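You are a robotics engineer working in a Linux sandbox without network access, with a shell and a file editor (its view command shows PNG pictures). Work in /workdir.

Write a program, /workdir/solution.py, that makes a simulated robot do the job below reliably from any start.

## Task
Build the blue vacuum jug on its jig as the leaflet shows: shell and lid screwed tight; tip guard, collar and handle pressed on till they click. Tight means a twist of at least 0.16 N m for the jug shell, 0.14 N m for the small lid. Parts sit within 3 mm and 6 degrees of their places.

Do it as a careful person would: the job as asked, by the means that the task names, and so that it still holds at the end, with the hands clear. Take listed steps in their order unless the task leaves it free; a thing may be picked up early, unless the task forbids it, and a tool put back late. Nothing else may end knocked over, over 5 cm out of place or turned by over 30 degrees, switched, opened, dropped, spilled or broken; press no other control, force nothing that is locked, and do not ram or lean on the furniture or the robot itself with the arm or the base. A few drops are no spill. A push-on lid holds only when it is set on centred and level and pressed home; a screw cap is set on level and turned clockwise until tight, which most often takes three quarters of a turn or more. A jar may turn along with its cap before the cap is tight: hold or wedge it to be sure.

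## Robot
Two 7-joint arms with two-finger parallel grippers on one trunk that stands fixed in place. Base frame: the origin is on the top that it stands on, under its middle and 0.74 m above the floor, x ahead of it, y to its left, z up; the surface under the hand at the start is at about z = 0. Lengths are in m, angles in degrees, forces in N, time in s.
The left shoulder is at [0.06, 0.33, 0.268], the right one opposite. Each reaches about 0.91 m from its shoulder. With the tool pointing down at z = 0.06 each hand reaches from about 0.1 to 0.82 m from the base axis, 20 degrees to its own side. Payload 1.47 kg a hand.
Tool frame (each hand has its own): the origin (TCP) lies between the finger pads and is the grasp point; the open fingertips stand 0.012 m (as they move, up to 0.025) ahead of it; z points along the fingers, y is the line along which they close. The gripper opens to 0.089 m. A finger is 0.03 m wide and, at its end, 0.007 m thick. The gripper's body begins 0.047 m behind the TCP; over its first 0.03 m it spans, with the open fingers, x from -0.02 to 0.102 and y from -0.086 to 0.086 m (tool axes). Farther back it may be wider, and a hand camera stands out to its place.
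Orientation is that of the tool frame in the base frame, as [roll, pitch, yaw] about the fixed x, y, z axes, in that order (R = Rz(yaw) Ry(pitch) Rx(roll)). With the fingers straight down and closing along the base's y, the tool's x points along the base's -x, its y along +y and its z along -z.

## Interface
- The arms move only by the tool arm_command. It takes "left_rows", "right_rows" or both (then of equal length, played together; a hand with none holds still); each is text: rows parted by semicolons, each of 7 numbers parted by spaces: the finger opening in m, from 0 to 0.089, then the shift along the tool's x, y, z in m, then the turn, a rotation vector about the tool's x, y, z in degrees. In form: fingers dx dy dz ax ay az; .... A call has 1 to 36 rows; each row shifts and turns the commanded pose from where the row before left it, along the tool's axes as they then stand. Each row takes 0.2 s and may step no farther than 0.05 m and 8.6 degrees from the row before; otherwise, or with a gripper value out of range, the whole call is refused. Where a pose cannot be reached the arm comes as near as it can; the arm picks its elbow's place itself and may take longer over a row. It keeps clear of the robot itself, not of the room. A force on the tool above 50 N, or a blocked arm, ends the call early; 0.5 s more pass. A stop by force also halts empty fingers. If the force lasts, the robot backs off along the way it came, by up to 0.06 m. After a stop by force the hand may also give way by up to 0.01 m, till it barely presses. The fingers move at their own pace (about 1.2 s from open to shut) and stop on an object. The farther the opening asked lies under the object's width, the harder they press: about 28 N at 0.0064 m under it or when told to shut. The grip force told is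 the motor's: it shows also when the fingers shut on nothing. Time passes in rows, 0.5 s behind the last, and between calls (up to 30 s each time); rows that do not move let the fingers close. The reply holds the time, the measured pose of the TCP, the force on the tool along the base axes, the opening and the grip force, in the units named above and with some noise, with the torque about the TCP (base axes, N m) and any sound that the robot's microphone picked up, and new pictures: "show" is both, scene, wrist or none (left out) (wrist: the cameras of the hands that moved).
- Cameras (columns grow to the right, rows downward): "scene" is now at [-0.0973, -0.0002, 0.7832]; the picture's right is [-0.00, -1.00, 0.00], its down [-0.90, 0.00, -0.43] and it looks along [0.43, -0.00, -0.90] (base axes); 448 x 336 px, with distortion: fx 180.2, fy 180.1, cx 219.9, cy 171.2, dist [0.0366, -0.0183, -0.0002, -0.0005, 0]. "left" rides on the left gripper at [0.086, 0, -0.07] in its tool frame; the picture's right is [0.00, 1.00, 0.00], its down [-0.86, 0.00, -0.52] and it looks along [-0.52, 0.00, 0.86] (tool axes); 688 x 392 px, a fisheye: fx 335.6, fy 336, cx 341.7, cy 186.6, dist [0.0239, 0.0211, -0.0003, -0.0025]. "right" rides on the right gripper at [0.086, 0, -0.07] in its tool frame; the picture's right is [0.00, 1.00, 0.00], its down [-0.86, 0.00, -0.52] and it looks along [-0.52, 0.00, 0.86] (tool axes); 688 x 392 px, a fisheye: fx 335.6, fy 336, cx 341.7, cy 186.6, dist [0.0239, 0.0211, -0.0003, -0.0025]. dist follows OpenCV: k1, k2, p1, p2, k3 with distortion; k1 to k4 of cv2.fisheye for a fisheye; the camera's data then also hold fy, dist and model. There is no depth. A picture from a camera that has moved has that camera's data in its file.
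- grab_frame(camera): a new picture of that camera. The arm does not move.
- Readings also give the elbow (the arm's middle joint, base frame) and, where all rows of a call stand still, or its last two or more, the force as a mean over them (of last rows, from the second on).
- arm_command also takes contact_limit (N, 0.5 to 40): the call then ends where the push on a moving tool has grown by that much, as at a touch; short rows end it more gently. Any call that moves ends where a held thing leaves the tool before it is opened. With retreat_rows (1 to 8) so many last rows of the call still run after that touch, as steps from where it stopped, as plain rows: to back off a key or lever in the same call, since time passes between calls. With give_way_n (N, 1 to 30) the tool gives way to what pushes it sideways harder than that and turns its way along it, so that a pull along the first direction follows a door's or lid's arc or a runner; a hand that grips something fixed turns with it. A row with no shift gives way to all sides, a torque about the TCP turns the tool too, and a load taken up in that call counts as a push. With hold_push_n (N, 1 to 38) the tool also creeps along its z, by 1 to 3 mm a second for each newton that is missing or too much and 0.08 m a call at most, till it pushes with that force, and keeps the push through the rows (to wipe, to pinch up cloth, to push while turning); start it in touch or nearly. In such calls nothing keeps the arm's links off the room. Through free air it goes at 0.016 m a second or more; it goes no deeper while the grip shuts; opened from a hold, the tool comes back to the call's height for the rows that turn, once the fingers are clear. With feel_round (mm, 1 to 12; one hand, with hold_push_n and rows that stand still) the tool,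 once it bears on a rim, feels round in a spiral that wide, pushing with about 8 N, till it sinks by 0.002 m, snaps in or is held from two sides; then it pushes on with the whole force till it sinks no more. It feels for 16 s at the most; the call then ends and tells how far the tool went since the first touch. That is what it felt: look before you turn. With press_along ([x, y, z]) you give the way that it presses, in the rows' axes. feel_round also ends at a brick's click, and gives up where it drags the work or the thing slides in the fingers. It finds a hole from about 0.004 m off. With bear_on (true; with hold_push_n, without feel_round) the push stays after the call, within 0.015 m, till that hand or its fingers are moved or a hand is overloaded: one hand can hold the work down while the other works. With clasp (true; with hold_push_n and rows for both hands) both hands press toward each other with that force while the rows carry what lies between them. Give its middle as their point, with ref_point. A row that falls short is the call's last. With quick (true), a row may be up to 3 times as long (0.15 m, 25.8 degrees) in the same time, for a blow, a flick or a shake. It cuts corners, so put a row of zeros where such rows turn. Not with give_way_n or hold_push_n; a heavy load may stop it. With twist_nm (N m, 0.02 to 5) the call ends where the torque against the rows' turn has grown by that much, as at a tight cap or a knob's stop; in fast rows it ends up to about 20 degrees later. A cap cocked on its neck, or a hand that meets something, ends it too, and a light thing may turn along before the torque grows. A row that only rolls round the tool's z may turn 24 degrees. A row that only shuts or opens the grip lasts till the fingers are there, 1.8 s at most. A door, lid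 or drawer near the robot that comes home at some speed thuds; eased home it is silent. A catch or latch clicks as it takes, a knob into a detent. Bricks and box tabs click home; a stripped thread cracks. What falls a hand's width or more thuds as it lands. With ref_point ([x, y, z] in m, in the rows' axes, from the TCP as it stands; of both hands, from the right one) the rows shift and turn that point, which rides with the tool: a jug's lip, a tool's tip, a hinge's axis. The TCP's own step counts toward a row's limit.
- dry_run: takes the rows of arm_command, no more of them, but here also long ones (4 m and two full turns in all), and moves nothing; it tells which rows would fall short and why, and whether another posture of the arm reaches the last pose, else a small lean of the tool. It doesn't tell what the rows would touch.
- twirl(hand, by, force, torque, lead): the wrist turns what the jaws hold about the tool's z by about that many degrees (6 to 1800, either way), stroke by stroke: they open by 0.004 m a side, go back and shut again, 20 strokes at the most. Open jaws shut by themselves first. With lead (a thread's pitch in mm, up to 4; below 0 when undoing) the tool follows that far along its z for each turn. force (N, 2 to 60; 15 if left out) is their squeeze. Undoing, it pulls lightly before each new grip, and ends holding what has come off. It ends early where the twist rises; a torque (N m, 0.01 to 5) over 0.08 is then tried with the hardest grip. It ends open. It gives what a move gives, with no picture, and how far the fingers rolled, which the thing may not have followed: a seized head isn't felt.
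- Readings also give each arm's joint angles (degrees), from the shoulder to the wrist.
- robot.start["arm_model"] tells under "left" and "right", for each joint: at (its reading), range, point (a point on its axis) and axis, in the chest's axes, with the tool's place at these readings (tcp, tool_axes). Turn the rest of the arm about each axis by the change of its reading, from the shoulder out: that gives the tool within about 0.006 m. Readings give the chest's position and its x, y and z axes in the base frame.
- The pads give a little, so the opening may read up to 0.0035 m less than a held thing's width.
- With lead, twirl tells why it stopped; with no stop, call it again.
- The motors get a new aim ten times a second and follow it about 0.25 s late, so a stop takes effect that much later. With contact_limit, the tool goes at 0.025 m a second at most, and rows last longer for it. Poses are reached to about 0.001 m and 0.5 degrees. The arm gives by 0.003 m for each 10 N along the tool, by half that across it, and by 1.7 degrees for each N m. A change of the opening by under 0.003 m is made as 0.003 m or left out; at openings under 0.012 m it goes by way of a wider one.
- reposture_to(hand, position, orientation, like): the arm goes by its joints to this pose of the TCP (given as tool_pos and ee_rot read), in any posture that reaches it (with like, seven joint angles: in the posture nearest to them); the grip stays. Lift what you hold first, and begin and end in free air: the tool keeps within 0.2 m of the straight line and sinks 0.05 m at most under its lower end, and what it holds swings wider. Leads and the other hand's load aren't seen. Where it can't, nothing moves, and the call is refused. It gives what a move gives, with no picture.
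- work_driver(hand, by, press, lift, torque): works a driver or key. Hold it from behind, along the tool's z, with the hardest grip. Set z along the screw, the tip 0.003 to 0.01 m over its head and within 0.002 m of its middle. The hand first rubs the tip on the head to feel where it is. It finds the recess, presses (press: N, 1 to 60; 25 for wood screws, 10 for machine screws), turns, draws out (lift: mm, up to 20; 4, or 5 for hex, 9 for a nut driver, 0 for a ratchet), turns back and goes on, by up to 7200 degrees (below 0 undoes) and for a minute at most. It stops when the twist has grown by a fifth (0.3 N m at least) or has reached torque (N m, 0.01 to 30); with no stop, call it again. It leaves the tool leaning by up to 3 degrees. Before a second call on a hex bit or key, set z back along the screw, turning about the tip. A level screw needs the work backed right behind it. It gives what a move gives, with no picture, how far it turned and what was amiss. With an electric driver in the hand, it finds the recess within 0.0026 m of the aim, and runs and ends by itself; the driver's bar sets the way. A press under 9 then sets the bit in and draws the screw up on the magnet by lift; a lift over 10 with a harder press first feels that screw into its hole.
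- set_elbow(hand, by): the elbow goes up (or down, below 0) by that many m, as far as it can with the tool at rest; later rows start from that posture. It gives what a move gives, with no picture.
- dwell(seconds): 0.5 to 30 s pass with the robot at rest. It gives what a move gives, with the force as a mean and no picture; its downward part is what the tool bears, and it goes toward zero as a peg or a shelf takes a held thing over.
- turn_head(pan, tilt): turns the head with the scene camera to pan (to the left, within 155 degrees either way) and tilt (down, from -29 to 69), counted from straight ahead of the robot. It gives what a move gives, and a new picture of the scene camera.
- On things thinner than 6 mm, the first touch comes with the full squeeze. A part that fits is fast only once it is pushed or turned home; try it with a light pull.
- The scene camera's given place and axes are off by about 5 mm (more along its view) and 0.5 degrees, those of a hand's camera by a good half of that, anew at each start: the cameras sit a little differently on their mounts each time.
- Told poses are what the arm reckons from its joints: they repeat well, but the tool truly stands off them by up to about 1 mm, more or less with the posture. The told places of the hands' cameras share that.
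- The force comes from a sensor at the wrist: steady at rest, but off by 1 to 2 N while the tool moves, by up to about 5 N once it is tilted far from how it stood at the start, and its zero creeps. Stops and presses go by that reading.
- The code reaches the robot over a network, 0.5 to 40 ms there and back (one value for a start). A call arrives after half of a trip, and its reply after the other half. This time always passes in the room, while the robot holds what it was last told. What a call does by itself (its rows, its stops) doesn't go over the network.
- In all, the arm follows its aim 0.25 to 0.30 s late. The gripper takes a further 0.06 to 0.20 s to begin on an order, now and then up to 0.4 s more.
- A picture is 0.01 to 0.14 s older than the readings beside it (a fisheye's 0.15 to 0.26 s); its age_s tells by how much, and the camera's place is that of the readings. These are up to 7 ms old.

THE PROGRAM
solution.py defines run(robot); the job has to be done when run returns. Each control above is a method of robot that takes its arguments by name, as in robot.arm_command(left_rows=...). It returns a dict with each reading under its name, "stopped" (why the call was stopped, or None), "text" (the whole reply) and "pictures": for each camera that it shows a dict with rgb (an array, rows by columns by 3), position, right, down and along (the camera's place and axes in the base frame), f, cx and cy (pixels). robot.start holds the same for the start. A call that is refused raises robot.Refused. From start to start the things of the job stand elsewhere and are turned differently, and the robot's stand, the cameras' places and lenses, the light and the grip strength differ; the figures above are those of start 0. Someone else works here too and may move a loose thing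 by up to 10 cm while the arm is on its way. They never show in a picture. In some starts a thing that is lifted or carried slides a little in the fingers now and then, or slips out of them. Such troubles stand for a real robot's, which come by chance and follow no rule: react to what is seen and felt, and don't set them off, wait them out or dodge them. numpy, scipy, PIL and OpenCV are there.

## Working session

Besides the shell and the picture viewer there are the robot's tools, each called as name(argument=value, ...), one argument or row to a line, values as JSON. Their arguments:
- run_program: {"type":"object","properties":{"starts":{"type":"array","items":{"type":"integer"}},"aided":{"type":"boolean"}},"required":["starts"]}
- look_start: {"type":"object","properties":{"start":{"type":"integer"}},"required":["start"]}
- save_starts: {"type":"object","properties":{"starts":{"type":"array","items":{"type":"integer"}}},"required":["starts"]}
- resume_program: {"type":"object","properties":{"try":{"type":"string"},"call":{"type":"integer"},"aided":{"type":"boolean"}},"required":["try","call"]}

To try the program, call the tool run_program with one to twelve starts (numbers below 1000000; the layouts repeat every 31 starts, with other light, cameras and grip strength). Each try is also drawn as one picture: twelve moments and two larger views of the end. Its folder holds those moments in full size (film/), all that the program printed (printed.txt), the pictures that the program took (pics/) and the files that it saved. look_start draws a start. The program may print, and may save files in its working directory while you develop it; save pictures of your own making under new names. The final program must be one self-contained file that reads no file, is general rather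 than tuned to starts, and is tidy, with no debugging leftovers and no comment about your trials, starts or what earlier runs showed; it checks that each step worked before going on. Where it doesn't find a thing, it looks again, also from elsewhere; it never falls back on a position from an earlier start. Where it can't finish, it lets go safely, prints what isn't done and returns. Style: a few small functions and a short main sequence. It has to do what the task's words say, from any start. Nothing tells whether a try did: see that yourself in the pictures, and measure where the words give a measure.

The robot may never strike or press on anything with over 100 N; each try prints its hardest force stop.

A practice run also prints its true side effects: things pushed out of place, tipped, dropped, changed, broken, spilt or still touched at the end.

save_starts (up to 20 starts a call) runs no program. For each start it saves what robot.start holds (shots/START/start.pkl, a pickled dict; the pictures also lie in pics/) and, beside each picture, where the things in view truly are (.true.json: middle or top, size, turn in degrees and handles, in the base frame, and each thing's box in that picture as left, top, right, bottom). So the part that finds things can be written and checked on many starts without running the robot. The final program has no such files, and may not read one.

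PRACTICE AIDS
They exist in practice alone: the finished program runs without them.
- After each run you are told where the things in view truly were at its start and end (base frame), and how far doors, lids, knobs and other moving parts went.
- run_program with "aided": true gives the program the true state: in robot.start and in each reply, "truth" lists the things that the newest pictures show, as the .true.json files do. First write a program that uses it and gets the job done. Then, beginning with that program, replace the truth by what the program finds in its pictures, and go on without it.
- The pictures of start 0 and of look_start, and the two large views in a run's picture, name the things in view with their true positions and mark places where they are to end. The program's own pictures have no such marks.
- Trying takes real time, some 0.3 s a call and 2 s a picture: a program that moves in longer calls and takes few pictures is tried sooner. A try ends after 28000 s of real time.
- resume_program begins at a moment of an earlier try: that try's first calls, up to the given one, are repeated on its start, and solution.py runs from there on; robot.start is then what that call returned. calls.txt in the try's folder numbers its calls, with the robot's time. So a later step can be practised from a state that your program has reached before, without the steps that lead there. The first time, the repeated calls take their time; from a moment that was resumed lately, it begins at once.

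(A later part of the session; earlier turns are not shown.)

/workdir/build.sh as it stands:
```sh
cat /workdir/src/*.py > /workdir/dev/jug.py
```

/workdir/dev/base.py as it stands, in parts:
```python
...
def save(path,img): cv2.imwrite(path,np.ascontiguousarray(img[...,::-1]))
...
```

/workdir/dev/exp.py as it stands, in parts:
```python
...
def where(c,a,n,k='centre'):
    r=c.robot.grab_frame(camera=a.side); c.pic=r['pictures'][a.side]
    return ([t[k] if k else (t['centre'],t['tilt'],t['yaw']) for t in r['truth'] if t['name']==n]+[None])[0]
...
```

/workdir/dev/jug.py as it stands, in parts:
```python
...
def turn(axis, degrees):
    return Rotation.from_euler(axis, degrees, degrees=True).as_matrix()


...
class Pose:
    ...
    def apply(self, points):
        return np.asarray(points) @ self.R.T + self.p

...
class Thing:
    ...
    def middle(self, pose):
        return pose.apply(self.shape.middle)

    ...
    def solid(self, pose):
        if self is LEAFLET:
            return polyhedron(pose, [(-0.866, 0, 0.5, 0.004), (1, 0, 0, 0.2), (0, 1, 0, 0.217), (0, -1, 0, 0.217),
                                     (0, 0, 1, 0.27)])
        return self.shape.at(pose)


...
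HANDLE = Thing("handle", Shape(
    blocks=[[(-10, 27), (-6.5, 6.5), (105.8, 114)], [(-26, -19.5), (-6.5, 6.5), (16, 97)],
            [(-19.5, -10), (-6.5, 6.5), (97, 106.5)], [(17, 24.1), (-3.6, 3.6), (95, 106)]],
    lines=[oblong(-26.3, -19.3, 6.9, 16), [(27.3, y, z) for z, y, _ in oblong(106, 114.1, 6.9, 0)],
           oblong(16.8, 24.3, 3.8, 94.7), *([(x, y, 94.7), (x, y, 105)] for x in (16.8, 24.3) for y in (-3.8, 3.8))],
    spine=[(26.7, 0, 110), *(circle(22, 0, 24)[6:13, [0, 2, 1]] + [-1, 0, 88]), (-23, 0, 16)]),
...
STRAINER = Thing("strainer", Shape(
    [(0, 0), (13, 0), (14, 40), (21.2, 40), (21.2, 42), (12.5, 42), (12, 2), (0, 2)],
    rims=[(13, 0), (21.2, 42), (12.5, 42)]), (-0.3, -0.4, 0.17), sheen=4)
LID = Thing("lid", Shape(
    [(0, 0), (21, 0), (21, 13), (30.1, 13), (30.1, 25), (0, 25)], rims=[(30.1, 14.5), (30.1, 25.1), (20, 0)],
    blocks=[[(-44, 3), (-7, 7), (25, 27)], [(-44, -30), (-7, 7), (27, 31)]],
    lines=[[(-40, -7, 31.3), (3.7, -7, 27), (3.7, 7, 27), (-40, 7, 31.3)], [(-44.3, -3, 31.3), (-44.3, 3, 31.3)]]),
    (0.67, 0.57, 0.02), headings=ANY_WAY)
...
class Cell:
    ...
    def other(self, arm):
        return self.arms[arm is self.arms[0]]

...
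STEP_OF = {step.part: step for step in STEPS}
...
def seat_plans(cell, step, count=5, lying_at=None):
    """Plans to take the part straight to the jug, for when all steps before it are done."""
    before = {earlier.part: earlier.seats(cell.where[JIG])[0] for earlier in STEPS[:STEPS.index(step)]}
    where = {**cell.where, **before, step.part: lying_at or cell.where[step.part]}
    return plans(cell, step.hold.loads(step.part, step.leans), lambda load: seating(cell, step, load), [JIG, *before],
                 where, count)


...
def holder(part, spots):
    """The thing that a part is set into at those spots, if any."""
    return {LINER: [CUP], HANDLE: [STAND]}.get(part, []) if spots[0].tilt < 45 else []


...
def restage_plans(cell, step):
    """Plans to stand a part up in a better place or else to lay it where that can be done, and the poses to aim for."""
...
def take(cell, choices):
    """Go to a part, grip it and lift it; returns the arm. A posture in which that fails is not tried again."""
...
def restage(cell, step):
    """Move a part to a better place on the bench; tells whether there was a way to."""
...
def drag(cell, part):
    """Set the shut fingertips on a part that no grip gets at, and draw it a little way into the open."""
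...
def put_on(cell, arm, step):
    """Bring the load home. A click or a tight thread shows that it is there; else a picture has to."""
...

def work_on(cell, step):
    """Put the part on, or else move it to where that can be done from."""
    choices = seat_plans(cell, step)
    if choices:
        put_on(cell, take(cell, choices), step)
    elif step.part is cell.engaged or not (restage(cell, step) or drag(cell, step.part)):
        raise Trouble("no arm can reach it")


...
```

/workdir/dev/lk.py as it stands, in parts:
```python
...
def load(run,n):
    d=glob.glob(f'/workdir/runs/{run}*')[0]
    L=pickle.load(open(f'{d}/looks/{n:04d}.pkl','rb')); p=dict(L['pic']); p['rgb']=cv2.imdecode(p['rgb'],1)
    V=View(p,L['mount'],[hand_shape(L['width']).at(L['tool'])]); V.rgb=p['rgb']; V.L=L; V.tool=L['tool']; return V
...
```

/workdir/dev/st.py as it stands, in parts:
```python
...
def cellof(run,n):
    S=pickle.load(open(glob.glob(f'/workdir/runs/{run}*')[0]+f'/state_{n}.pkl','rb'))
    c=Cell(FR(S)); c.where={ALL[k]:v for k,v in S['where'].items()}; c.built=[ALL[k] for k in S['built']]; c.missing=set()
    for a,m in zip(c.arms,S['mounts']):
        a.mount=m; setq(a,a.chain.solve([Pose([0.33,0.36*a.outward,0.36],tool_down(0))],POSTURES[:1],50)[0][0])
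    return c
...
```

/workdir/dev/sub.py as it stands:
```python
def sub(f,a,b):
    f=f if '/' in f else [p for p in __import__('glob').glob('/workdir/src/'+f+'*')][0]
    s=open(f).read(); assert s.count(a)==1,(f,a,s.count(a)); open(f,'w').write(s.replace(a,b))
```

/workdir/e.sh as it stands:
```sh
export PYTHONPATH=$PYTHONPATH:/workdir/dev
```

run_program(
  starts=[380,381,382,383,384,385,386,387,388,389,390,391],
  aided=true,
)

```text
start 380: the program ran to its end; ended at 959 s after 668 calls; force stops 1, the hardest at 50 N; side effects: none; picture: runs/087_start380/film.png
truly, at the start (base frame, m): small base cap middle [0.369, -0.106, 0.01], turned 72.0 degrees; rubber cushion middle [0.162, 0.303, 0.006], turned -57.0 degrees; glass liner middle [0.485, 0.311, 0.068], turned -117.0 degrees; neck gasket middle [0.402, 0.184, 0.006], turned -55.0 degrees; trim ring middle [0.245, -0.168, 0.002], turned -58.0 degrees; short strainer middle [0.189, -0.011, 0.021], turned 99.0 degrees; tip guard middle [0.323, 0.163, 0.006], turned -1.0 degrees; jug shell middle [0.204, 0.224, 0.043], turned 94.0 degrees; spout collar middle [0.273, -0.297, 0.018], turned -71.0 degrees; jug handle middle [0.415, -0.251, 0.064], turned 90.0 degrees; small lid middle [0.496, -0.39, 0.016], turned 126.0 degrees; leaflet middle [0.566, 0.015, 0.133], turned -89.0 degrees
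truly, at the end (base frame, m): small base cap middle [0.28, 0.01, 0.022], turned 25.0 degrees; glass liner middle [0.279, 0.01, 0.094], turned 178.0 degrees; neck gasket middle [0.279, 0.01, 0.159], turned -81.0 degrees; trim ring middle [0.28, 0.01, 0.146], turned -59.0 degrees; short strainer middle [0.279, 0.011, 0.15], turned 8.0 degrees; jug shell middle [0.28, 0.01, 0.092], turned 9.0 degrees; spout collar middle [0.28, 0.011, 0.167], turned -89.0 degrees; jug handle middle [0.279, 0.068, 0.132], turned -89.0 degrees; small lid middle [0.28, 0.017, 0.188], turned -91.0 degrees
moving the shell to a free place
moving the cushion to a free place
moving the collar to a free place
the tip guard is fast, though the picture does not show it quite in its place
the jug is built

start 381: the program ran to its end; ended at 1095 s after 742 calls; force stops 0; side effects: none; picture: runs/087_start381/film.png
truly, at the start (base frame, m): small base cap middle [0.102, 0.198, 0.01], turned 130.0 degrees; rubber cushion middle [0.223, 0.258, 0.006], turned -60.0 degrees; glass liner middle [0.569, 0.309, 0.068], turned 79.0 degrees; neck gasket middle [0.219, 0.163, 0.006], turned -162.0 degrees; trim ring middle [0.427, -0.102, 0.002], turned -85.0 degrees; short strainer middle [0.154, -0.038, 0.021], turned -137.0 degrees; tip guard middle [0.169, 0.023, 0.006], turned -11.0 degrees; jug shell middle [0.354, 0.103, 0.043], turned -143.0 degrees; spout collar middle [0.21, -0.403, 0.018], turned 124.0 degrees; jug handle middle [0.415, -0.251, 0.064], turned 90.0 degrees; small lid middle [0.193, -0.187, 0.016], turned 77.0 degrees; leaflet middle [0.585, -0.013, 0.133], turned -90.0 degrees
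truly, at the end (base frame, m): small base cap middle [0.28, 0.01, 0.022], turned 146.0 degrees; trim ring middle [0.28, 0.01, 0.146], turned -84.0 degrees; jug shell middle [0.28, 0.01, 0.092], turned -34.0 degrees; spout collar middle [0.28, 0.011, 0.167], turned -90.0 degrees; jug handle middle [0.28, 0.068, 0.132], turned -90.0 degrees; small lid middle [0.28, 0.017, 0.188], turned -90.0 degrees
moving the shell to a free place
moving the collar to a free place
collar: it is not where it was
moving the collar to a free place
moving the base cap to a free place
the jug is built

start 382: the program ran to its end; ended at 980 s after 658 calls; force stops 0; side effects: none; picture: runs/087_start382/film.png
truly, at the start (base frame, m): small base cap middle [0.238, 0.295, 0.01], turned 16.0 degrees; rubber cushion middle [0.393, 0.15, 0.006], turned 26.0 degrees; glass liner middle [0.372, 0.257, 0.068], turned -63.0 degrees; neck gasket middle [0.5, 0.351, 0.006], turned -120.0 degrees; trim ring middle [0.321, -0.223, 0.002], turned 0.0 degrees; short strainer middle [0.067, -0.079, 0.021], turned -146.0 degrees; tip guard middle [0.379, 0.051, 0.006], turned -2.0 degrees; jug shell middle [0.244, 0.475, 0.043], turned 68.0 degrees; spout collar middle [0.375, -0.051, 0.018], turned -170.0 degrees; jug handle middle [0.415, -0.201, 0.064], turned 90.0 degrees; small lid middle [0.256, -0.118, 0.016], turned 135.0 degrees; leaflet middle [0.58, 0.054, 0.133], turned -91.0 degrees
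truly, at the end (base frame, m): small base cap middle [0.28, 0.06, 0.022], turned 25.0 degrees; trim ring middle [0.28, 0.059, 0.146], turned 1.0 degrees; jug shell middle [0.28, 0.06, 0.092], turned -65.0 degrees; spout collar middle [0.28, 0.061, 0.167], turned -91.0 degrees; jug handle middle [0.281, 0.118, 0.132], turned -91.0 degrees; small lid middle [0.28, 0.067, 0.188], turned -90.0 degrees
moving the shell to a free place
shell: it is not where it was
moving the shell to a free place
moving the strainer to a free place
the jug is built

start 383: the program ran to its end; ended at 1145 s after 761 calls; force stops 0; side effects: none; picture: runs/087_start383/film.png
truly, at the start (base frame, m): small base cap middle [0.073, 0.159, 0.01], turned 158.0 degrees; rubber cushion middle [0.235, 0.263, 0.006], turned 147.0 degrees; glass liner middle [0.245, 0.494, 0.068], turned -90.0 degrees; neck gasket middle [0.276, 0.163, 0.006], turned -11.0 degrees; trim ring middle [0.323, -0.208, 0.002], turned -167.0 degrees; short strainer middle [0.417, -0.112, 0.021], turned -41.0 degrees; tip guard middle [0.135, -0.05, 0.006], turned 96.0 degrees; jug shell middle [0.419, 0.103, 0.043], turned 5.0 degrees; spout collar middle [0.224, -0.32, 0.018], turned -86.0 degrees; jug handle middle [0.415, -0.251, 0.064], turned 90.0 degrees; small lid middle [0.407, -0.384, 0.016], turned -35.0 degrees; leaflet middle [0.581, -0.052, 0.133], turned -88.0 degrees
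truly, at the end (base frame, m): small base cap middle [0.28, 0.01, 0.022], turned 145.0 degrees; glass liner middle [0.28, 0.009, 0.094], turned 175.0 degrees; neck gasket middle [0.28, 0.01, 0.159], turned -49.0 degrees; trim ring middle [0.28, 0.01, 0.146], turned -168.0 degrees; short strainer middle [0.281, 0.01, 0.15], turned -15.0 degrees; jug shell middle [0.28, 0.01, 0.092], turned -162.0 degrees; spout collar middle [0.28, 0.011, 0.167], turned -90.0 degrees; jug handle middle [0.28, 0.068, 0.132], turned -90.0 degrees; small lid middle [0.28, 0.017, 0.188], turned -90.0 degrees
moving the shell to a free place
base cap: there is no way to it
moving the base cap to a free place
moving the collar to a free place
cushion: the fingers stand at 32.3 mm, not at 34.8
moving the cushion to a free place
the jug is built

start 384: the program ran to its end; ended at 1123 s after 741 calls; force stops 0; side effects: none; picture: runs/087_start384/film.png
truly, at the start (base frame, m): small base cap middle [0.104, 0.165, 0.01], turned -27.0 degrees; rubber cushion middle [0.294, 0.458, 0.006], turned -148.0 degrees; glass liner middle [0.416, 0.199, 0.068], turned -130.0 degrees; neck gasket middle [0.196, 0.376, 0.006], turned -170.0 degrees; trim ring middle [0.284, 0.0, 0.002], turned -47.0 degrees; short strainer middle [0.252, -0.15, 0.021], turned 88.0 degrees; tip guard middle [0.235, 0.541, 0.006], turned -62.0 degrees; jug shell middle [0.418, 0.339, 0.043], turned -31.0 degrees; spout collar middle [0.388, 0.056, 0.018], turned 176.0 degrees; jug handle middle [0.415, -0.101, 0.064], turned 90.0 degrees; small lid middle [0.408, -0.199, 0.016], turned -133.0 degrees; leaflet middle [0.584, 0.16, 0.133], turned -90.0 degrees
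truly, at the end (base frame, m): small base cap middle [0.28, 0.16, 0.022], turned -35.0 degrees; trim ring middle [0.28, 0.161, 0.146], turned -47.0 degrees; short strainer middle [0.281, 0.16, 0.15], turned 118.0 degrees; jug shell middle [0.28, 0.16, 0.092], turned 90.0 degrees; spout collar middle [0.28, 0.161, 0.167], turned -91.0 degrees; jug handle middle [0.281, 0.218, 0.132], turned -91.0 degrees; small lid middle [0.28, 0.167, 0.188], turned -91.0 degrees; leaflet middle [0.584, 0.16, 0.133], turned -90.0 degrees
moving the liner to a free place
liner: it is not where it was
moving the shell to a free place
base cap: there is no way to it
base cap: there is no way to it
moving the base cap to a free place
collar: it is not where it was
the jug is built

start 385: the program ran to its end; ended at 1006 s after 684 calls; force stops 0; side effects: none; picture: runs/087_start385/film.png
truly, at the start (base frame, m): small base cap middle [0.219, 0.377, 0.01], turned -154.0 degrees; rubber cushion middle [0.374, -0.073, 0.006], turned 129.0 degrees; glass liner middle [0.405, 0.28, 0.072], turned -90.0 degrees; neck gasket middle [0.345, 0.382, 0.006], turned 75.0 degrees; trim ring middle [0.128, 0.052, 0.002], turned 159.0 degrees; short strainer middle [0.416, -0.374, 0.021], turned 96.0 degrees; tip guard middle [0.485, 0.292, 0.006], turned -15.0 degrees; jug shell middle [0.396, 0.129, 0.043], turned -13.0 degrees; spout collar middle [0.287, -0.137, 0.018], turned 1.0 degrees; jug handle middle [0.415, -0.251, 0.064], turned 90.0 degrees; small lid middle [0.229, -0.301, 0.016], turned 43.0 degrees; leaflet middle [0.584, 0.01, 0.133], turned -90.0 degrees
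truly, at the end (base frame, m): small base cap middle [0.28, 0.01, 0.022], turned 145.0 degrees; glass liner middle [0.281, 0.009, 0.094], turned -152.0 degrees; neck gasket middle [0.281, 0.01, 0.159], turned 14.0 degrees; trim ring middle [0.28, 0.01, 0.146], turned -142.0 degrees; short strainer middle [0.28, 0.01, 0.15], turned 153.0 degrees; jug shell middle [0.28, 0.01, 0.092], turned -149.0 degrees; spout collar middle [0.28, 0.011, 0.167], turned -92.0 degrees; jug handle middle [0.282, 0.068, 0.132], turned -92.0 degrees; small lid middle [0.28, 0.017, 0.188], turned -90.0 degrees
moving the shell to a free place
moving the base cap to a free place
moving the lid to a free place
the jug is built

start 386: the program ran to its end; ended at 1021 s after 685 calls; force stops 0; side effects: none; picture: runs/087_start386/film.png
truly, at the start (base frame, m): small base cap middle [0.324, 0.287, 0.01], turned -95.0 degrees; rubber cushion middle [0.164, 0.473, 0.006], turned 32.0 degrees; glass liner middle [0.413, 0.488, 0.068], turned -117.0 degrees; neck gasket middle [0.291, 0.561, 0.006], turned 89.0 degrees; trim ring middle [0.347, -0.375, 0.002], turned 138.0 degrees; short strainer middle [0.167, 0.203, 0.021], turned -24.0 degrees; tip guard middle [0.442, 0.233, 0.006], turned -170.0 degrees; jug shell middle [0.418, 0.104, 0.043], turned 28.0 degrees; spout collar middle [0.303, -0.059, 0.018], turned -126.0 degrees; jug handle middle [0.415, -0.151, 0.064], turned 90.0 degrees; small lid middle [0.12, -0.205, 0.016], turned 28.0 degrees; leaflet middle [0.584, 0.11, 0.133], turned -90.0 degrees
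truly, at the end (base frame, m): small base cap middle [0.28, 0.11, 0.022], turned -154.0 degrees; trim ring middle [0.28, 0.111, 0.146], turned -163.0 degrees; jug shell middle [0.28, 0.11, 0.092], turned -145.0 degrees; spout collar middle [0.28, 0.111, 0.167], turned -90.0 degrees; jug handle middle [0.28, 0.168, 0.132], turned -90.0 degrees; small lid middle [0.28, 0.117, 0.188], turned -90.0 degrees; leaflet middle [0.584, 0.11, 0.133], turned -90.0 degrees
moving the cushion to a free place
moving the shell to a free place
moving the lid to a free place
the tip guard is fast, though the picture does not show it quite in its place
the handle is fast, though the picture does not show it quite in its place
the jug is built

start 387: the program ran to its end; ended at 1050 s after 721 calls; force stops 0; side effects: none; picture: runs/087_start387/film.png
truly, at the start (base frame, m): small base cap middle [0.219, 0.322, 0.01], turned -1.0 degrees; rubber cushion middle [0.29, 0.221, 0.006], turned -66.0 degrees; glass liner middle [0.04, 0.176, 0.068], turned -148.0 degrees; neck gasket middle [0.485, 0.433, 0.006], turned -70.0 degrees; trim ring middle [0.426, -0.266, 0.002], turned -31.0 degrees; short strainer middle [0.142, -0.136, 0.021], turned -102.0 degrees; tip guard middle [0.102, 0.099, 0.006], turned -83.0 degrees; jug shell middle [0.362, 0.12, 0.043], turned 150.0 degrees; spout collar middle [0.299, -0.071, 0.018], turned 76.0 degrees; jug handle middle [0.365, -0.201, 0.064], turned 90.0 degrees; small lid middle [0.397, -0.371, 0.016], turned -5.0 degrees; leaflet middle [0.534, 0.06, 0.133], turned -90.0 degrees
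truly, at the end (base frame, m): small base cap middle [0.23, 0.06, 0.022], turned -35.0 degrees; trim ring middle [0.229, 0.06, 0.146], turned 25.0 degrees; short strainer middle [0.23, 0.059, 0.15], turned -73.0 degrees; jug shell middle [0.23, 0.06, 0.092], turned -89.0 degrees; spout collar middle [0.23, 0.061, 0.167], turned -91.0 degrees; jug handle middle [0.231, 0.118, 0.132], turned -91.0 degrees; small lid middle [0.23, 0.067, 0.188], turned -92.0 degrees
moving the shell to a free place
base cap: the fingers stand at 74.9 mm, not at 79.6
moving the base cap to a free place
the jug is built

start 388: the program ran to its end; ended at 1536 s after 911 calls; force stops 0; side effects: none; picture: runs/087_start388/film.png
truly, at the start (base frame, m): small base cap middle [0.123, 0.197, 0.01], turned -125.0 degrees; rubber cushion middle [0.544, 0.259, 0.006], turned 118.0 degrees; glass liner middle [0.45, 0.437, 0.068], turned -162.0 degrees; neck gasket middle [0.22, 0.474, 0.006], turned 101.0 degrees; trim ring middle [0.334, -0.127, 0.002], turned 5.0 degrees; short strainer middle [0.1, -0.028, 0.021], turned 119.0 degrees; tip guard middle [0.325, 0.311, 0.006], turned -3.0 degrees; jug shell middle [0.412, 0.122, 0.042], turned -31.0 degrees; spout collar middle [0.245, -0.308, 0.018], turned -81.0 degrees; jug handle middle [0.415, -0.251, 0.064], turned 90.0 degrees; small lid middle [0.453, -0.368, 0.016], turned 89.0 degrees; leaflet middle [0.561, -0.024, 0.133], turned -90.0 degrees
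truly, at the end (base frame, m): small base cap middle [0.28, 0.01, 0.022], turned -154.0 degrees; glass liner middle [0.28, 0.011, 0.094], turned 104.0 degrees; neck gasket middle [0.28, 0.01, 0.159], turned 8.0 degrees; trim ring middle [0.279, 0.01, 0.146], turned 34.0 degrees; short strainer middle [0.28, 0.211, 0.021], turned 119.0 degrees; jug shell middle [0.28, 0.01, 0.092], turned -146.0 degrees; spout collar middle [0.28, 0.011, 0.167], turned -90.0 degrees; jug handle middle [0.507, -0.324, 0.008], turned -84.0 degrees; small lid middle [0.517, -0.332, 0.02], turned 70.0 degrees
moving the shell to a free place
moving the strainer to a free place
moving the base cap to a free place
handle: the right hand did not get there (stopped in row 4 (right hand): the held thing left the tool; the commanded pose is now the measured one)
drawing the handle into the open
drawing the handle into the open
drawing the handle into the open
handle: no arm can reach it
handle: no arm can reach it
handle: no arm can reach it
EXC SystemError('dev abort')

start 389: the program ran to its end; ended at 1400 s after 920 calls; force stops 1, the hardest at 50 N; side effects: none; picture: runs/087_start389/film.png
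truly, at the start (base frame, m): small base cap middle [0.066, 0.193, 0.01], turned 128.0 degrees; rubber cushion middle [0.195, 0.381, 0.006], turned 57.0 degrees; glass liner middle [0.355, 0.657, 0.068], turned 49.0 degrees; neck gasket middle [0.539, 0.454, 0.006], turned 103.0 degrees; trim ring middle [0.381, 0.04, 0.002], turned -54.0 degrees; short strainer middle [0.421, 0.175, 0.021], turned 97.0 degrees; tip guard middle [0.311, 0.319, 0.006], turned 145.0 degrees; jug shell middle [0.458, 0.315, 0.042], turned 7.0 degrees; spout collar middle [0.491, -0.188, 0.018], turned -26.0 degrees; jug handle middle [0.415, -0.101, 0.064], turned 90.0 degrees; small lid middle [0.322, -0.119, 0.016], turned 10.0 degrees; leaflet middle [0.584, 0.16, 0.133], turned -90.0 degrees
truly, at the end (base frame, m): small base cap middle [0.28, 0.16, 0.022], turned 145.0 degrees; trim ring middle [0.28, 0.159, 0.146], turned -54.0 degrees; jug shell middle [0.28, 0.16, 0.092], turned -145.0 degrees; spout collar middle [0.28, 0.161, 0.167], turned -91.0 degrees; jug handle middle [0.281, 0.218, 0.132], turned -91.0 degrees; small lid middle [0.28, 0.167, 0.188], turned -92.0 degrees; leaflet middle [0.584, 0.16, 0.133], turned -90.0 degrees
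moving the cushion to a free place
moving the shell to a free place
moving the base cap to a free place
cushion: it is not where it was
cushion: the left hand did not get there (stopped in row 3 (left hand): the force on the tool passed its limit at 50 N (the readings are from after the stop); the commanded pose is now the measured one)
lid: the left hand did not get there (stopped (left hand): the held thing left the tool; the commanded pose is now the measured one)
moving the lid to a free place
moving the lid to a free place
the jug is built

start 390: the program ran to its end; ended at 1213 s after 846 calls; force stops 1, the hardest at 50 N; side effects: none; picture: runs/087_start390/film.png
truly, at the start (base frame, m): small base cap middle [0.086, 0.114, 0.01], turned -66.0 degrees; rubber cushion middle [0.416, 0.105, 0.006], turned -23.0 degrees; glass liner middle [0.405, 0.38, 0.072], turned -90.0 degrees; neck gasket middle [0.324, 0.45, 0.006], turned -154.0 degrees; trim ring middle [0.408, -0.242, 0.002], turned -106.0 degrees; short strainer middle [0.354, 0.109, 0.021], turned -173.0 degrees; tip guard middle [0.199, 0.191, 0.006], turned 65.0 degrees; jug shell middle [0.399, 0.247, 0.043], turned -2.0 degrees; spout collar middle [0.324, -0.05, 0.018], turned -115.0 degrees; jug handle middle [0.415, -0.151, 0.064], turned 90.0 degrees; small lid middle [0.268, -0.27, 0.016], turned 128.0 degrees; leaflet middle [0.569, 0.12, 0.133], turned -90.0 degrees
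truly, at the end (base frame, m): small base cap middle [0.28, 0.11, 0.022], turned -34.0 degrees; trim ring middle [0.28, 0.109, 0.146], turned -105.0 degrees; jug shell middle [0.28, 0.11, 0.092], turned 120.0 degrees; spout collar middle [0.28, 0.111, 0.167], turned -89.0 degrees; jug handle middle [0.279, 0.168, 0.132], turned -89.0 degrees; small lid middle [0.28, 0.117, 0.188], turned -89.0 degrees; leaflet middle [0.569, 0.12, 0.133], turned -90.0 degrees
moving the shell to a free place
base cap: there is no way to it
moving the shell to a free place
moving the shell to a free place
moving the strainer to a free place
moving the lid to a free place
moving the base cap to a free place
cushion: the fingers stand at 32.4 mm, not at 34.8
the jug is built

start 391: the program ran to its end; ended at 1042 s after 692 calls; force stops 0; side effects: none; picture: runs/087_start391/film.png
truly, at the start (base frame, m): small base cap middle [0.252, 0.074, 0.01], turned 5.0 degrees; rubber cushion middle [0.486, 0.224, 0.006], turned 19.0 degrees; glass liner middle [0.141, 0.181, 0.068], turned 121.0 degrees; neck gasket middle [0.41, 0.267, 0.006], turned 7.0 degrees; trim ring middle [0.132, 0.011, 0.002], turned -1.0 degrees; short strainer middle [0.156, -0.098, 0.021], turned 61.0 degrees; tip guard middle [0.377, -0.036, 0.006], turned -102.0 degrees; jug shell middle [0.403, 0.095, 0.042], turned 67.0 degrees; spout collar middle [0.395, -0.224, 0.018], turned -126.0 degrees; jug handle middle [0.415, -0.351, 0.064], turned 90.0 degrees; small lid middle [0.224, -0.289, 0.016], turned 11.0 degrees; leaflet middle [0.584, -0.09, 0.133], turned -90.0 degrees
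truly, at the end (base frame, m): small base cap middle [0.28, -0.09, 0.022], turned -34.0 degrees; trim ring middle [0.279, -0.09, 0.146], turned -31.0 degrees; short strainer middle [0.28, -0.089, 0.15], turned 72.0 degrees; jug shell middle [0.28, -0.09, 0.092], turned 57.0 degrees; spout collar middle [0.28, -0.089, 0.167], turned -90.0 degrees; jug handle middle [0.28, -0.032, 0.132], turned -90.0 degrees; small lid middle [0.28, -0.083, 0.188], turned -89.0 degrees
moving the shell to a free place
moving the lid to a free place
lid: the fingers stand at 52.1 mm, not at 59.0
the jug is built
```

```bash
cd /workdir && grep -v '^ *[0-9]* *[0-9]*s    \. ' runs/087_start388/log.txt | sed -n '/take handle/,$p' | cut -c1-220 | head -70; for s in 383 390; do grep -n -B14 -A3 "the fingers stand at 32" runs/087_start$s/log.txt | cut -c1-170; done
```

```text
518 1491s take handle right lean 0 rest 0 0 cost 0.0 [ 14. -17.   0. 141.  -0.  56. 104.]
522 1498s close_look handle [0.12, 0.93] [ 414.8 -251.2    0. ] t0.0 y89.9 | err [-0.2 -0.2  0.5] truth t0 y90.0
526 1504s close_look handle [0.93, 0.93] [ 414.8 -251.5    0. ] t0.0 y89.9 | err [-0.2 -0.5  0.5] truth t0 y90.0
532 1514s PRINT handle: the right hand did not get there (stopped in row 4 (right hand): the held thing left the tool; the commanded pose is now the measured one)
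563 1570s scan handle at [ 0.42 -0.25  0.02] h0.16 [0.4, 0.19, 0.0, 0.0] [ 508.5 -306.4   22.5] t90.3 y-51.5 | err [ 1.2 -0.7  2.2] truth t90 y-50.0
576 1599s scan handle at [ 0.46 -0.34  0.  ] h0.015 [0.38, 0.38, 0.38, 0.38] [ 508.1 -306.3   21.7] t90.7 y-51.9 | err [ 0.6 -0.5  0.9] truth t90 y-50.0
578 1606s recover handle [ 508.1 -306.3   20.4] t90.7 y-51.9
578 1607s restage handle False [ 508.1 -306.3   20.4] t90.7 y-51.9
581 1611s PRINT drawing the handle into the open
599 1646s scan handle at [ 0.46 -0.34  0.02] h0.16 [0.41, 0.0, 0.0, 0.0] [ 537.4 -293.3   22.3] t90.7 y-61.8 | err [ 0.8 -0.2  1.5] truth t90 y-61.0
613 1672s scan handle at [ 0.49 -0.32  0.  ] h0.015 [0.44, 0.43, 0.43, 0.43] [ 537.4 -293.4   21.5] t90.4 y-61.7 | err [ 0.7 -0.3  1.1] truth t90 y-61.0
615 1677s recover handle [ 537.4 -293.4   20. ] t90.4 y-61.7
615 1678s restage handle False [ 537.4 -293.4   20. ] t90.4 y-61.7
618 1682s PRINT drawing the handle into the open
636 1712s scan handle at [ 0.49 -0.32  0.02] h0.16 [0.41, 0.0, 0.0, 0.0] [ 552.1 -274.1   22.7] t91.2 y-53.3 | err [-0.1 -0.3  1.4] truth t90 y-52.0
652 1741s scan handle at [ 0.51 -0.31  0.  ] h0.015 [0.43, 0.43, 0.43, 0.42] [ 552.3 -274.5   21.9] t90.9 y-53.2 | err [-0.  -0.6  0.9] truth t90 y-52.0
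654 1747s recover handle [ 552.3 -274.5   20.8] t90.9 y-53.2
654 1747s restage handle False [ 552.3 -274.5   20.8] t90.9 y-53.2
657 1751s PRINT drawing the handle into the open
675 1781s scan handle at [ 0.51 -0.31  0.02] h0.16 [0.0, 0.0, 0.0, 0.0] [ 569.7 -318.5   22.4] t98.1 y-84.9 | err [-0.9 -0.6  5.4] truth t90 y-84.0
688 1805s scan handle at [ 0.58 -0.45  0.02] h0.16 [0.0, 0.0, 0.0, 0.0] [ 511.9 -384.4   90.3] t138.2 y89.7 | err [ 27.3 -23.7  34.2] truth t90 y-84.0
705 1836s scan handle at [ 0.58 -0.14  0.02] h0.16 [0.16, 0.0, -0.0, 0.0] [ 478.1 -217.5   30.5] t92.2 y5.4 | err [-28.9 171.   20. ] truth t90 y-84.0
719 1863s scan handle at [ 0.36 -0.45  0.02] h0.16 [0.06, 0.0, 0.0, -0.0] [ 238.6 -619.4   26.2] t89.0 y93.4 | err [-203.9 -294.8   19.3] truth t90 y-84.0
732 1887s scan handle at [ 0.36 -0.14  0.02] h0.16 [0.0, 0.0, 0.0, 0.0] [282.9 -51.2  67. ] t117.0 y112.3 | err [-194.8  322.3   29.6] truth t90 y-84.0
750 1918s scan handle at [ 0.12 -0.45  0.02] h0.16 [-0.0, 0.0, 0.0, 0.0] [  37.  -627.8   26.9] t90.5 y-72.5 | err [-405.5 -304.2   18.3] truth t90 y-84.0
766 1948s scan handle at [ 0.12 -0.14  0.02] h0.16 [0.18, 0.0, 0.0, 0.0] [ 34.8 -31.3 110.8] t143.2 y179.4 | err [-509.7  302.    51.2] truth t90 y-84.0
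769 1955s scan handle at [ 0.   -0.02  0.01] h0.015 [] None 
783 1980s scan handle at [0.58 0.16 0.02] h0.16 [0.12, 0.06, 0.05, 0.04] [690.2 217.9 111.6] t158.9 y-89.4 | err [190.8 519.9  43.4] truth t90 y-84.0
797 2006s scan handle at [0.36 0.16 0.02] h0.16 [0.19, 0.0, 0.0, 0.0] [323.4  84.8  31.7] t89.2 y178.4 | err [-182.8  344.3   24.6] truth t90 y-84.0
810 2031s scan handle at [0.32 0.03 0.01] h0.015 [0.13, 0.13, 0.12, 0.12] [320.7  85.3  30.1] t89.7 y179.5 | err [-186.2  344.8   22.4] truth t90 y-84.0
825 2058s scan handle at [0.12 0.16 0.02] h0.16 [0.28, 0.25, 0.19, 0.16] [65.4 30.1 78.3] t115.4 y-29.4 | err [-499.2  345.3   42.6] truth t90 y-84.0
828 2065s scan handle at [0.01 0.02 0.  ] h0.015 [] None 
839 2084s scan handle at [0.58 0.47 0.02] h0.16 [0.0, 0.0, 0.0, 0.0] [701.9 397.1 159.2] t136.0 y-131.8 | err [207.  677.9 104.9] truth t90 y-84.0
852 2107s scan handle at [0.36 0.47 0.02] h0.16 [0.0, 0.0, 0.0, 0.0] [391.7 625.4  47.3] t105.2 y-118.6 | err [-177.1  956.3   22.4] truth t90 y-84.0
875 2144s scan handle at [0.12 0.47 0.02] h0.16 [0.12, 0.0, 0.0, 0.0] [208.3 642.7  27.1] t90.7 y-94.0 | err [-363.2  967.    18.4] truth t90 y-84.0
878 2151s recover handle [65.4 30.1 78.3] t115.4 y-29.4
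878 2165s restage handle False [65.4 30.1 78.3] t115.4 y-29.4
880 2180s PRINT handle: no arm can reach it
880 2194s restage handle False [65.4 30.1 78.3] t115.4 y-29.4
882 2209s PRINT handle: no arm can reach it
882 2223s restage handle False [65.4 30.1 78.3] t115.4 y-29.4
884 2237s PRINT handle: no arm can reach it
884 2237s Traceback (most recent call last):
  File "/workdir/dev/jug.py", line 2085, in install
    work_on(cell, due)
    ~~~~~~~^^^^^^^^^^^
  File "/workdir/dev/jug.py", line 2069, in work_on
    raise Trouble("no arm can reach it")
jug.Trouble: no arm can reach it

During handling of the above exception, another exception occurred:

Traceback (most recent call last):
  File "/workdir/dev/harness.py", line 103, in go
    try: jug.run(robot)
         ~~~~~~~^^^^^^^
  File "/workdir/dev/jug.py", line 2113, in run
    install(cell, step)
    ~~~~~~~^^^^^^^^^^^^
  File "/workdir/dev/harness.py", line 88, in install
    return _install(c,step)
  File "/workdir/dev/jug.py", line 2088, in install
    print(troubles[-1])
    ~~~~~^^^^^^^^^^^^^^
  File "/workdir/dev/harness.py", line 15, in _print
    if 'not found' in a[0] or TROUBLES.count(a[0])>=3 or len(TROUBLES)>LIMIT[0]: raise SystemError('dev abort')
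                                                                                 ^^^^^^^^^^^^^^^^^^^^^^^^^^^^^^
SystemError: dev abort

884 2237s END
322-260  779s    . rep r 1  452.5 [0.2342, 0.1936, 0.137] [179.9, 0.4, 90.2] q7 -8.7 F [-0.3, 0.1, -0.2] M [0.02, -0.03, 0.0] w 0.0477 0.0 
323-261  780s    . rep r 1  453.7 [0.2342, 0.263, 0.0872] [180.0, -0.2, 90.1] q7 -3.2 F [0.1, -0.3, -0.2] M [0.06, 0.03, 0.0] w 0.0477 0.1 
324-262  781s    . arm r 1 {'show': 'wrist'} 454.5 [0.2345, 0.2627, 0.0875] [180.0, -0.2, 90.1] q7 -3.2 F [0.2, -0.1, 0.0] M [0.03, 0.02, 0.0] w 0.0477 0.1 
325-262  782s close_look cushion [0.24, 0.96] [235.9 263.8   0. ] t0.0 y0.0 | err [ 0.9  0.8 -0.1] truth t0 y147.0
326-263  782s    . arm r 1  455.4 [0.2355, 0.2638, 0.0825] [180.0, -0.2, 90.1] q7 -3.2 F [0.1, -0.2, -0.3] M [0.03, 0.01, 0.0] w 0.0477 0.0 
327-264  785s    . arm r 6 {'contact_limit': 8} 458.1 [0.2356, 0.2638, 0.0297] [-180.0, 0.0, 90.1] q7 -1.9 F [0.1, 0.1, -0.2] M [0.01, 0.01, 0.0] w 0.0477 0.1 
328-265  785s    . arm r 1  458.9 [0.2356, 0.2641, 0.0266] [-180.0, -0.1, 90.1] q7 -1.8 F [-0.1, -0.3, 0.0] M [0.06, -0.01, 0.01] w 0.0477 0.1 
329-266  786s    . arm r 1  459.6 [0.2356, 0.2641, 0.0281] [-180.0, -0.1, 90.1] q7 -1.8 F [-0.1, -0.2, -0.1] M [0.03, -0.01, 0.0] w 0.0477 0.0 
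330-267  787s    . arm r 1 {'show': 'wrist'} 460.4 [0.2356, 0.2641, 0.0279] [-180.0, -0.1, 90.1] q7 -1.8 F [0.0, -0.1, -0.2] M [0.02, 0.0, 0.0] w 0.0477 0.1 
331-267  787s close_look cushion [0.02, 0.11] [235.9 263.8   0. ] t0.0 y0.0 | err [59.9 -7.2 -0.1] truth t0 y148.0
332-268  788s    . arm r 1  461.3 [0.2356, 0.2639, 0.0267] [-180.0, -0.1, 90.1] q7 -1.8 F [0.2, -0.1, -0.2] M [0.02, 0.02, 0.0] w 0.0477 0.1 
333-269  789s    . arm r 1  462.1 [0.2357, 0.2639, 0.0277] [-180.0, -0.1, 90.1] q7 -1.8 F [0.2, -0.2, -0.2] M [0.04, 0.02, 0.0] w 0.0477 0.1 
334-270  790s    . arm r 2  463.4 [0.2356, 0.264, 0.0286] [-180.0, -0.1, 90.1] q7 -1.9 F [0.1, -0.2, -0.1] M [0.04, 0.01, 0.0] w 0.0323 0.1 
335-271  790s    . arm r 3  464.6 [0.2356, 0.264, 0.0286] [-180.0, -0.1, 90.1] q7 -1.9 F [0.0, -0.3, -0.1] M [0.05, 0.0, 0.0] w 0.0323 0.2 
336:271  790s PRINT cushion: the fingers stand at 32.3 mm, not at 34.8
337-272  791s    . arm r 3  465.8 [0.2355, 0.264, 0.0286] [-180.0, -0.1, 90.1] q7 -1.8 F [0.2, -0.2, -0.1] M [0.04, 0.02, 0.0] w 0.0323 0.0 
338-273  792s    . arm r 2  467.2 [0.2356, 0.264, 0.0286] [-180.0, -0.1, 90.1] q7 -1.8 F [0.1, -0.2, -0.1] M [0.04, 0.0, 0.0] w 0.0435 0.1 
339-274  793s    . arm r 3  468.4 [0.2358, 0.2636, 0.0397] [-180.0, -0.1, 90.1] q7 -2.2 F [0.0, -0.2, -0.3] M [0.05, 0.0, 0.0] w 0.0435 0.1 
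410-331  901s    . rep r 1  539.1 [0.4712, -0.1615, 0.2682] [179.8, 0.1, 25.1] q7 -2.9 F [-0.2, 0.6, -0.7] M [-0.08, -0.03, 0.02] w 0.0476 0.0 
411-332  903s    . rep r 1  541.3 [0.4171, 0.1052, 0.0877] [179.8, 0.0, 49.7] q7 1.6 F [0.0, 0.3, -0.3] M [-0.05, 0.0, 0.01] w 0.0476 0.0 
412-333  905s    . arm r 1 {'show': 'wrist'} 542.8 [0.4158, 0.1064, 0.0877] [179.8, 0.0, 49.7] q7 1.8 F [-0.1, 0.0, -0.4] M [-0.01, -0.02, 0.01] w 0.0476 0.0 
413-333  905s close_look cushion [0.43, 0.97] [415.4 105.6   0. ] t0.0 y0.0 | err [-0.6  0.6 -0.1] truth t0 y-23.0
414-334  906s    . arm r 1  543.7 [0.4147, 0.1052, 0.0821] [179.8, 0.0, 49.7] q7 1.9 F [-0.5, 0.4, 0.0] M [-0.05, -0.06, 0.01] w 0.0476 0.0 
415-335  908s    . arm r 6 {'contact_limit': 8} 546.3 [0.4154, 0.106, 0.03] [179.8, 0.0, 49.7] q7 2.2 F [-0.1, 0.4, 0.0] M [-0.05, -0.01, 0.03] w 0.0476 0.1 
416-336  908s    . arm r 1  547.1 [0.4154, 0.1057, 0.0267] [179.8, 0.0, 49.7] q7 2.2 F [-0.1, 0.4, -0.1] M [-0.06, -0.01, 0.01] w 0.0476 0.0 
417-337  909s    . arm r 1  547.9 [0.4153, 0.1057, 0.028] [179.8, 0.0, 49.7] q7 2.2 F [-0.2, 0.3, -0.6] M [-0.05, -0.03, 0.0] w 0.0476 0.0 
418-338  911s    . arm r 1 {'show': 'wrist'} 548.6 [0.4153, 0.1057, 0.0279] [179.8, 0.0, 49.7] q7 2.2 F [-0.2, 0.3, -0.5] M [-0.04, -0.01, 0.0] w 0.0476 0.1 
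419-338  911s close_look cushion [0.08, 0.2] [415.4 105.6   0. ] t0.0 y0.0 | err [-24.6 -61.4  -0.1] truth t0 y-22.0
420-339  911s    . arm r 1  549.5 [0.4153, 0.1056, 0.0267] [179.8, 0.0, 49.7] q7 2.2 F [-0.1, 0.3, -0.5] M [-0.04, -0.01, 0.01] w 0.0476 0.1 
421-340  912s    . arm r 1  550.2 [0.4151, 0.1056, 0.0279] [179.8, 0.0, 49.7] q7 2.2 F [-0.2, 0.3, -0.7] M [-0.05, -0.02, 0.01] w 0.0476 0.1 
422-341  913s    . arm r 2  551.6 [0.4151, 0.1056, 0.0279] [179.8, 0.0, 50.2] q7 1.7 F [-0.2, 0.4, -0.4] M [-0.05, -0.03, 0.02] w 0.0324 0.0 
423-342  914s    . arm r 3  552.7 [0.4151, 0.1056, 0.0279] [179.8, 0.0, 50.2] q7 1.7 F [-0.2, 0.4, -0.3] M [-0.05, -0.02, 0.02] w 0.0324 0.1 
424:342  914s PRINT cushion: the fingers stand at 32.4 mm, not at 34.8
425-343  914s    . arm r 3  553.9 [0.4151, 0.1056, 0.0279] [179.8, 0.0, 50.2] q7 1.7 F [-0.2, 0.3, -0.5] M [-0.04, -0.02, 0.02] w 0.0324 0.0 
426-344  915s    . arm r 2  555.2 [0.4151, 0.1056, 0.0279] [179.8, 0.0, 50.2] q7 1.7 F [-0.1, 0.2, -0.5] M [-0.02, -0.01, 0.02] w 0.0436 0.0 
427-345  916s    . arm r 3  556.4 [0.415, 0.1055, 0.0397] [179.8, 0.0, 50.2] q7 1.7 F [-0.3, 0.2, -0.3] M [-0.04, -0.03, 0.01] w 0.0436 0.0 
```

View /workdir/runs/087_start388/film.png

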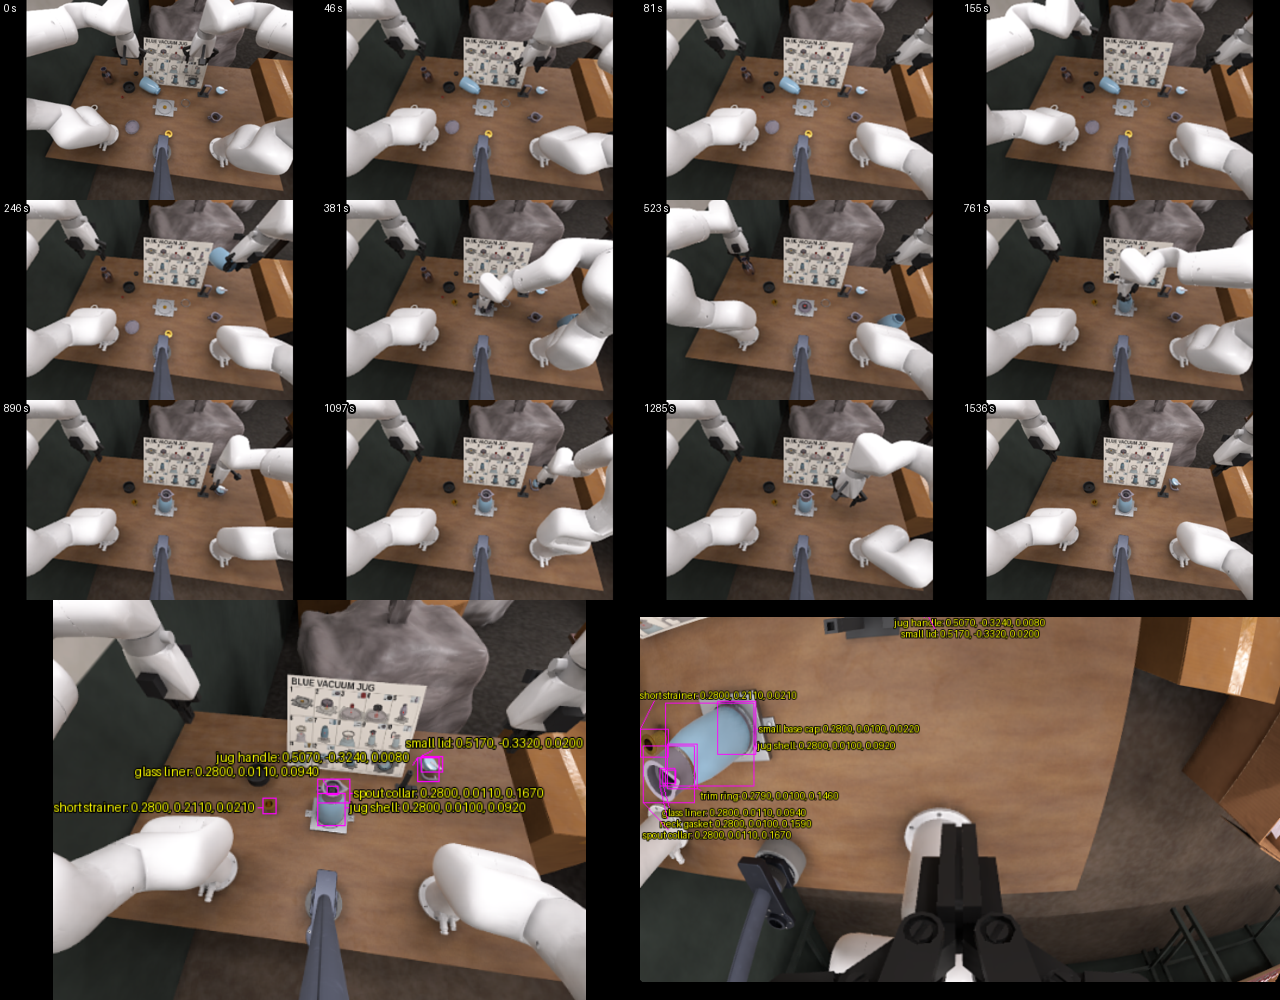

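```bash
cd /workdir && . ./e.sh && cd dev && python - <<'E'
from sub import sub
sub('7','''def work_on(cell, step):
''','''def clear_round(cell, part):
    """Move away a loose part that lies close to this one, and not in its holder; tells whether there was one."""
    points = cell.where[part].apply(np.vstack(part.shape.hulls))
    gaps = {other: other.solid(pose)(points).min() for other, pose in cell.where.items()
            if other in STEP_OF and other not in (part, *cell.built) and not holder(other, [pose])}
    return any(gaps[other] < 0.05 and restage(cell, STEP_OF[other]) for other in sorted(gaps, key=gaps.get))


def work_on(cell, step):
''')
sub('7','''    choices = seat_plans(cell, step)
    if choices:
        put_on(cell, take(cell, choices), step)
    elif step.part is cell.engaged or not (restage(cell, step) or drag(cell, step.part)):
''','''    part, choices = step.part, seat_plans(cell, step)
    if choices:
        put_on(cell, take(cell, choices), step)
    elif part is cell.engaged or not (restage(cell, step) or clear_round(cell, part) or drag(cell, part)):
''')
E
cd .. && sh build.sh && cd dev && ls ../runs/087_start388/ | grep state && cat > t59.py <<'E'
from st import *
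import jug
c=cellof('087_start388',int(sys.argv[1]))
print([t.name for t in c.built], {t.name:p.p.round(3) for t,p in c.where.items() if t in (LID,STRAINER,HANDLE)})
for f in sorted(glob.glob('/workdir/runs/087_start388/looks/*.pkl')):
    if 578<int(f[-8:-4])<600:
        L=pickle.load(open(f,'rb'))
        if 'handle' in L['where']: c.where[HANDLE]=L['where']['handle']; print('got',f); break
else:
    c.where[HANDLE]=Pose([0.5081,-0.3063,0.0204],turn('z',-51.9)@turn('x',90))
print(c.where[HANDLE].p,c.where[HANDLE].tilt,HANDLE.middle(c.where[HANDLE]))
for R in (turn('x',90),turn('x',-90),turn('y',90)):
    for yaw in (0,):
        print(HANDLE.middle(Pose(c.where[HANDLE].p,turn('z',-51.9)@R)))
print('handle',len(restage_plans(c,STEP_OF[HANDLE])[0]))
pl,spots=restage_plans(c,STEP_OF[LID]); print('lid',len(pl),spots[0].p)
c.where[LID]=spots[0]
print('handle after',len(restage_plans(c,STEP_OF[HANDLE])[0]))
E
python t59.py $(ls ../runs/087_start388/ | grep state | sed 's/[^0-9]//g' | sort -n | tail -1)
```

```text
state_205.pkl
state_238.pkl
state_279.pkl
state_311.pkl
state_353.pkl
state_431.pkl
state_461.pkl
state_518.pkl
state_94.pkl
['base cap', 'tip guard', 'cushion', 'liner', 'gasket', 'shell', 'trim ring', 'collar'] {'lid': array([ 0.455, -0.361,  0.   ]), 'handle': array([ 0.416, -0.251,  0.   ]), 'strainer': array([0.28, 0.21, 0.  ])}
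[ 0.5081 -0.3063  0.0204] 89.99999999999999 [ 0.4632 -0.3415  0.0204]
[ 0.4632 -0.3415  0.0204]
[ 0.553  -0.2711  0.0204]
[ 0.5433 -0.3512  0.0204]
handle 0
lid 0 [0.3  0.43 0.  ]
handle after 5
```

```bash
cd /workdir && . ./e.sh && cd dev && ls ../runs/087_start388/looks | awk '{n=substr($0,1,4)+0; if(n>560&&n<600) print}' | tr '\n' ' '; python - <<'E'
from lk import *
from PIL import Image
fs=[f for f in sorted(glob.glob('/workdir/runs/087_start388/looks/*.pkl')) if 563<int(f[-8:-4])<579][:4]
ims=[]
for f in fs:
    L=pickle.load(open(f,'rb')); print(f,L.keys())
    pic=L.get('picture') or L.get('pic')
    ims.append(pic['rgb'])
    print([(t['name'],t.get('middle'),t.get('tilt')) for t in L['truth'] if 'lid' in t['name'] or 'handle' in t['name']] if 'truth' in L else '')
Image.fromarray(np.vstack([np.hstack(ims[:2]),np.hstack(ims[2:4])])).save('/tmp/a.png')
E
```

```text
0563.pkl 0568.pkl 0571.pkl 0573.pkl 0576.pkl 0591.pkl 0594.pkl 0596.pkl 0599.pkl /workdir/runs/087_start388/looks/0568.pkl dict_keys(['pic', 'truth', 'side', 'width', 'tool', 'mount', 'where', 'load', 'built', 'by'])Traceback (most recent call last):
  File "<stdin>", line 9, in <module>
TypeError: string indices must be integers, not 'str'
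```

View /tmp/a.png

```text
The path /tmp/a.png does not exist. Please provide a valid path.
```

```bash
cd /workdir && . ./e.sh && cd dev && python - <<'E'
from lk import *
from PIL import Image
fs=[f for f in sorted(glob.glob('/workdir/runs/087_start388/looks/*.pkl')) if 563<int(f[-8:-4])<579][:4]
ims=[]
for f in fs:
    L=pickle.load(open(f,'rb'))
    ims.append(L['pic']['rgb'])
print({k:v for k,v in L['truth'].items() if 'lid' in k or 'handle' in k})
Image.fromarray(np.vstack([np.hstack(ims[:2]),np.hstack(ims[2:4])])).save('/tmp/a.png')
E
```

```text
{'jug handle': {'name': 'jug handle', 'centre': [0.457, -0.346, 0.02], 'size': [0.054, 0.015, 0.099], 'yaw': -50.0, 'tilt': 90, 'foot_top_z': [0.0, 0.041]}, 'small lid': {'name': 'small lid', 'centre': [0.459, -0.371, 0.016], 'size': [0.073, 0.059, 0.032], 'yaw': 86.0, 'tilt': 0, 'foot_top_z': [0.0, 0.032]}}Traceback (most recent call last):
  File "<stdin>", line 9, in <module>
    return _nx.concatenate(arrs, 0, dtype=dtype, casting=casting)
           ~~~~~~~~~~~~~~~^^^^^^^^^^^^^^^^^^^^^^^^^^^^^^^^^^^^^^^
ValueError: all the input array dimensions except for the concatenation axis must match exactly, but along dimension 1, the array at index 0 has size 830047 and the array at index 1 has size 827884
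```

View /tmp/a.png

```text
The path /tmp/a.png does not exist. Please provide a valid path.
```

```bash
cd /workdir && . ./e.sh && cd dev && python - <<'E'
from lk import *
from PIL import Image
fs=[f for f in sorted(glob.glob('/workdir/runs/087_start388/looks/*.pkl')) if 563<int(f[-8:-4])<579][:4]
ims=[]
for f in fs:
    L=pickle.load(open(f,'rb'))
    ims.append(cv2.imdecode(np.asarray(L['pic']['rgb']),1)[...,::-1])
Image.fromarray(np.vstack([np.hstack(ims[:2]),np.hstack(ims[2:4])])).save('/tmp/a.png')
E
```

```text
(no output)
```

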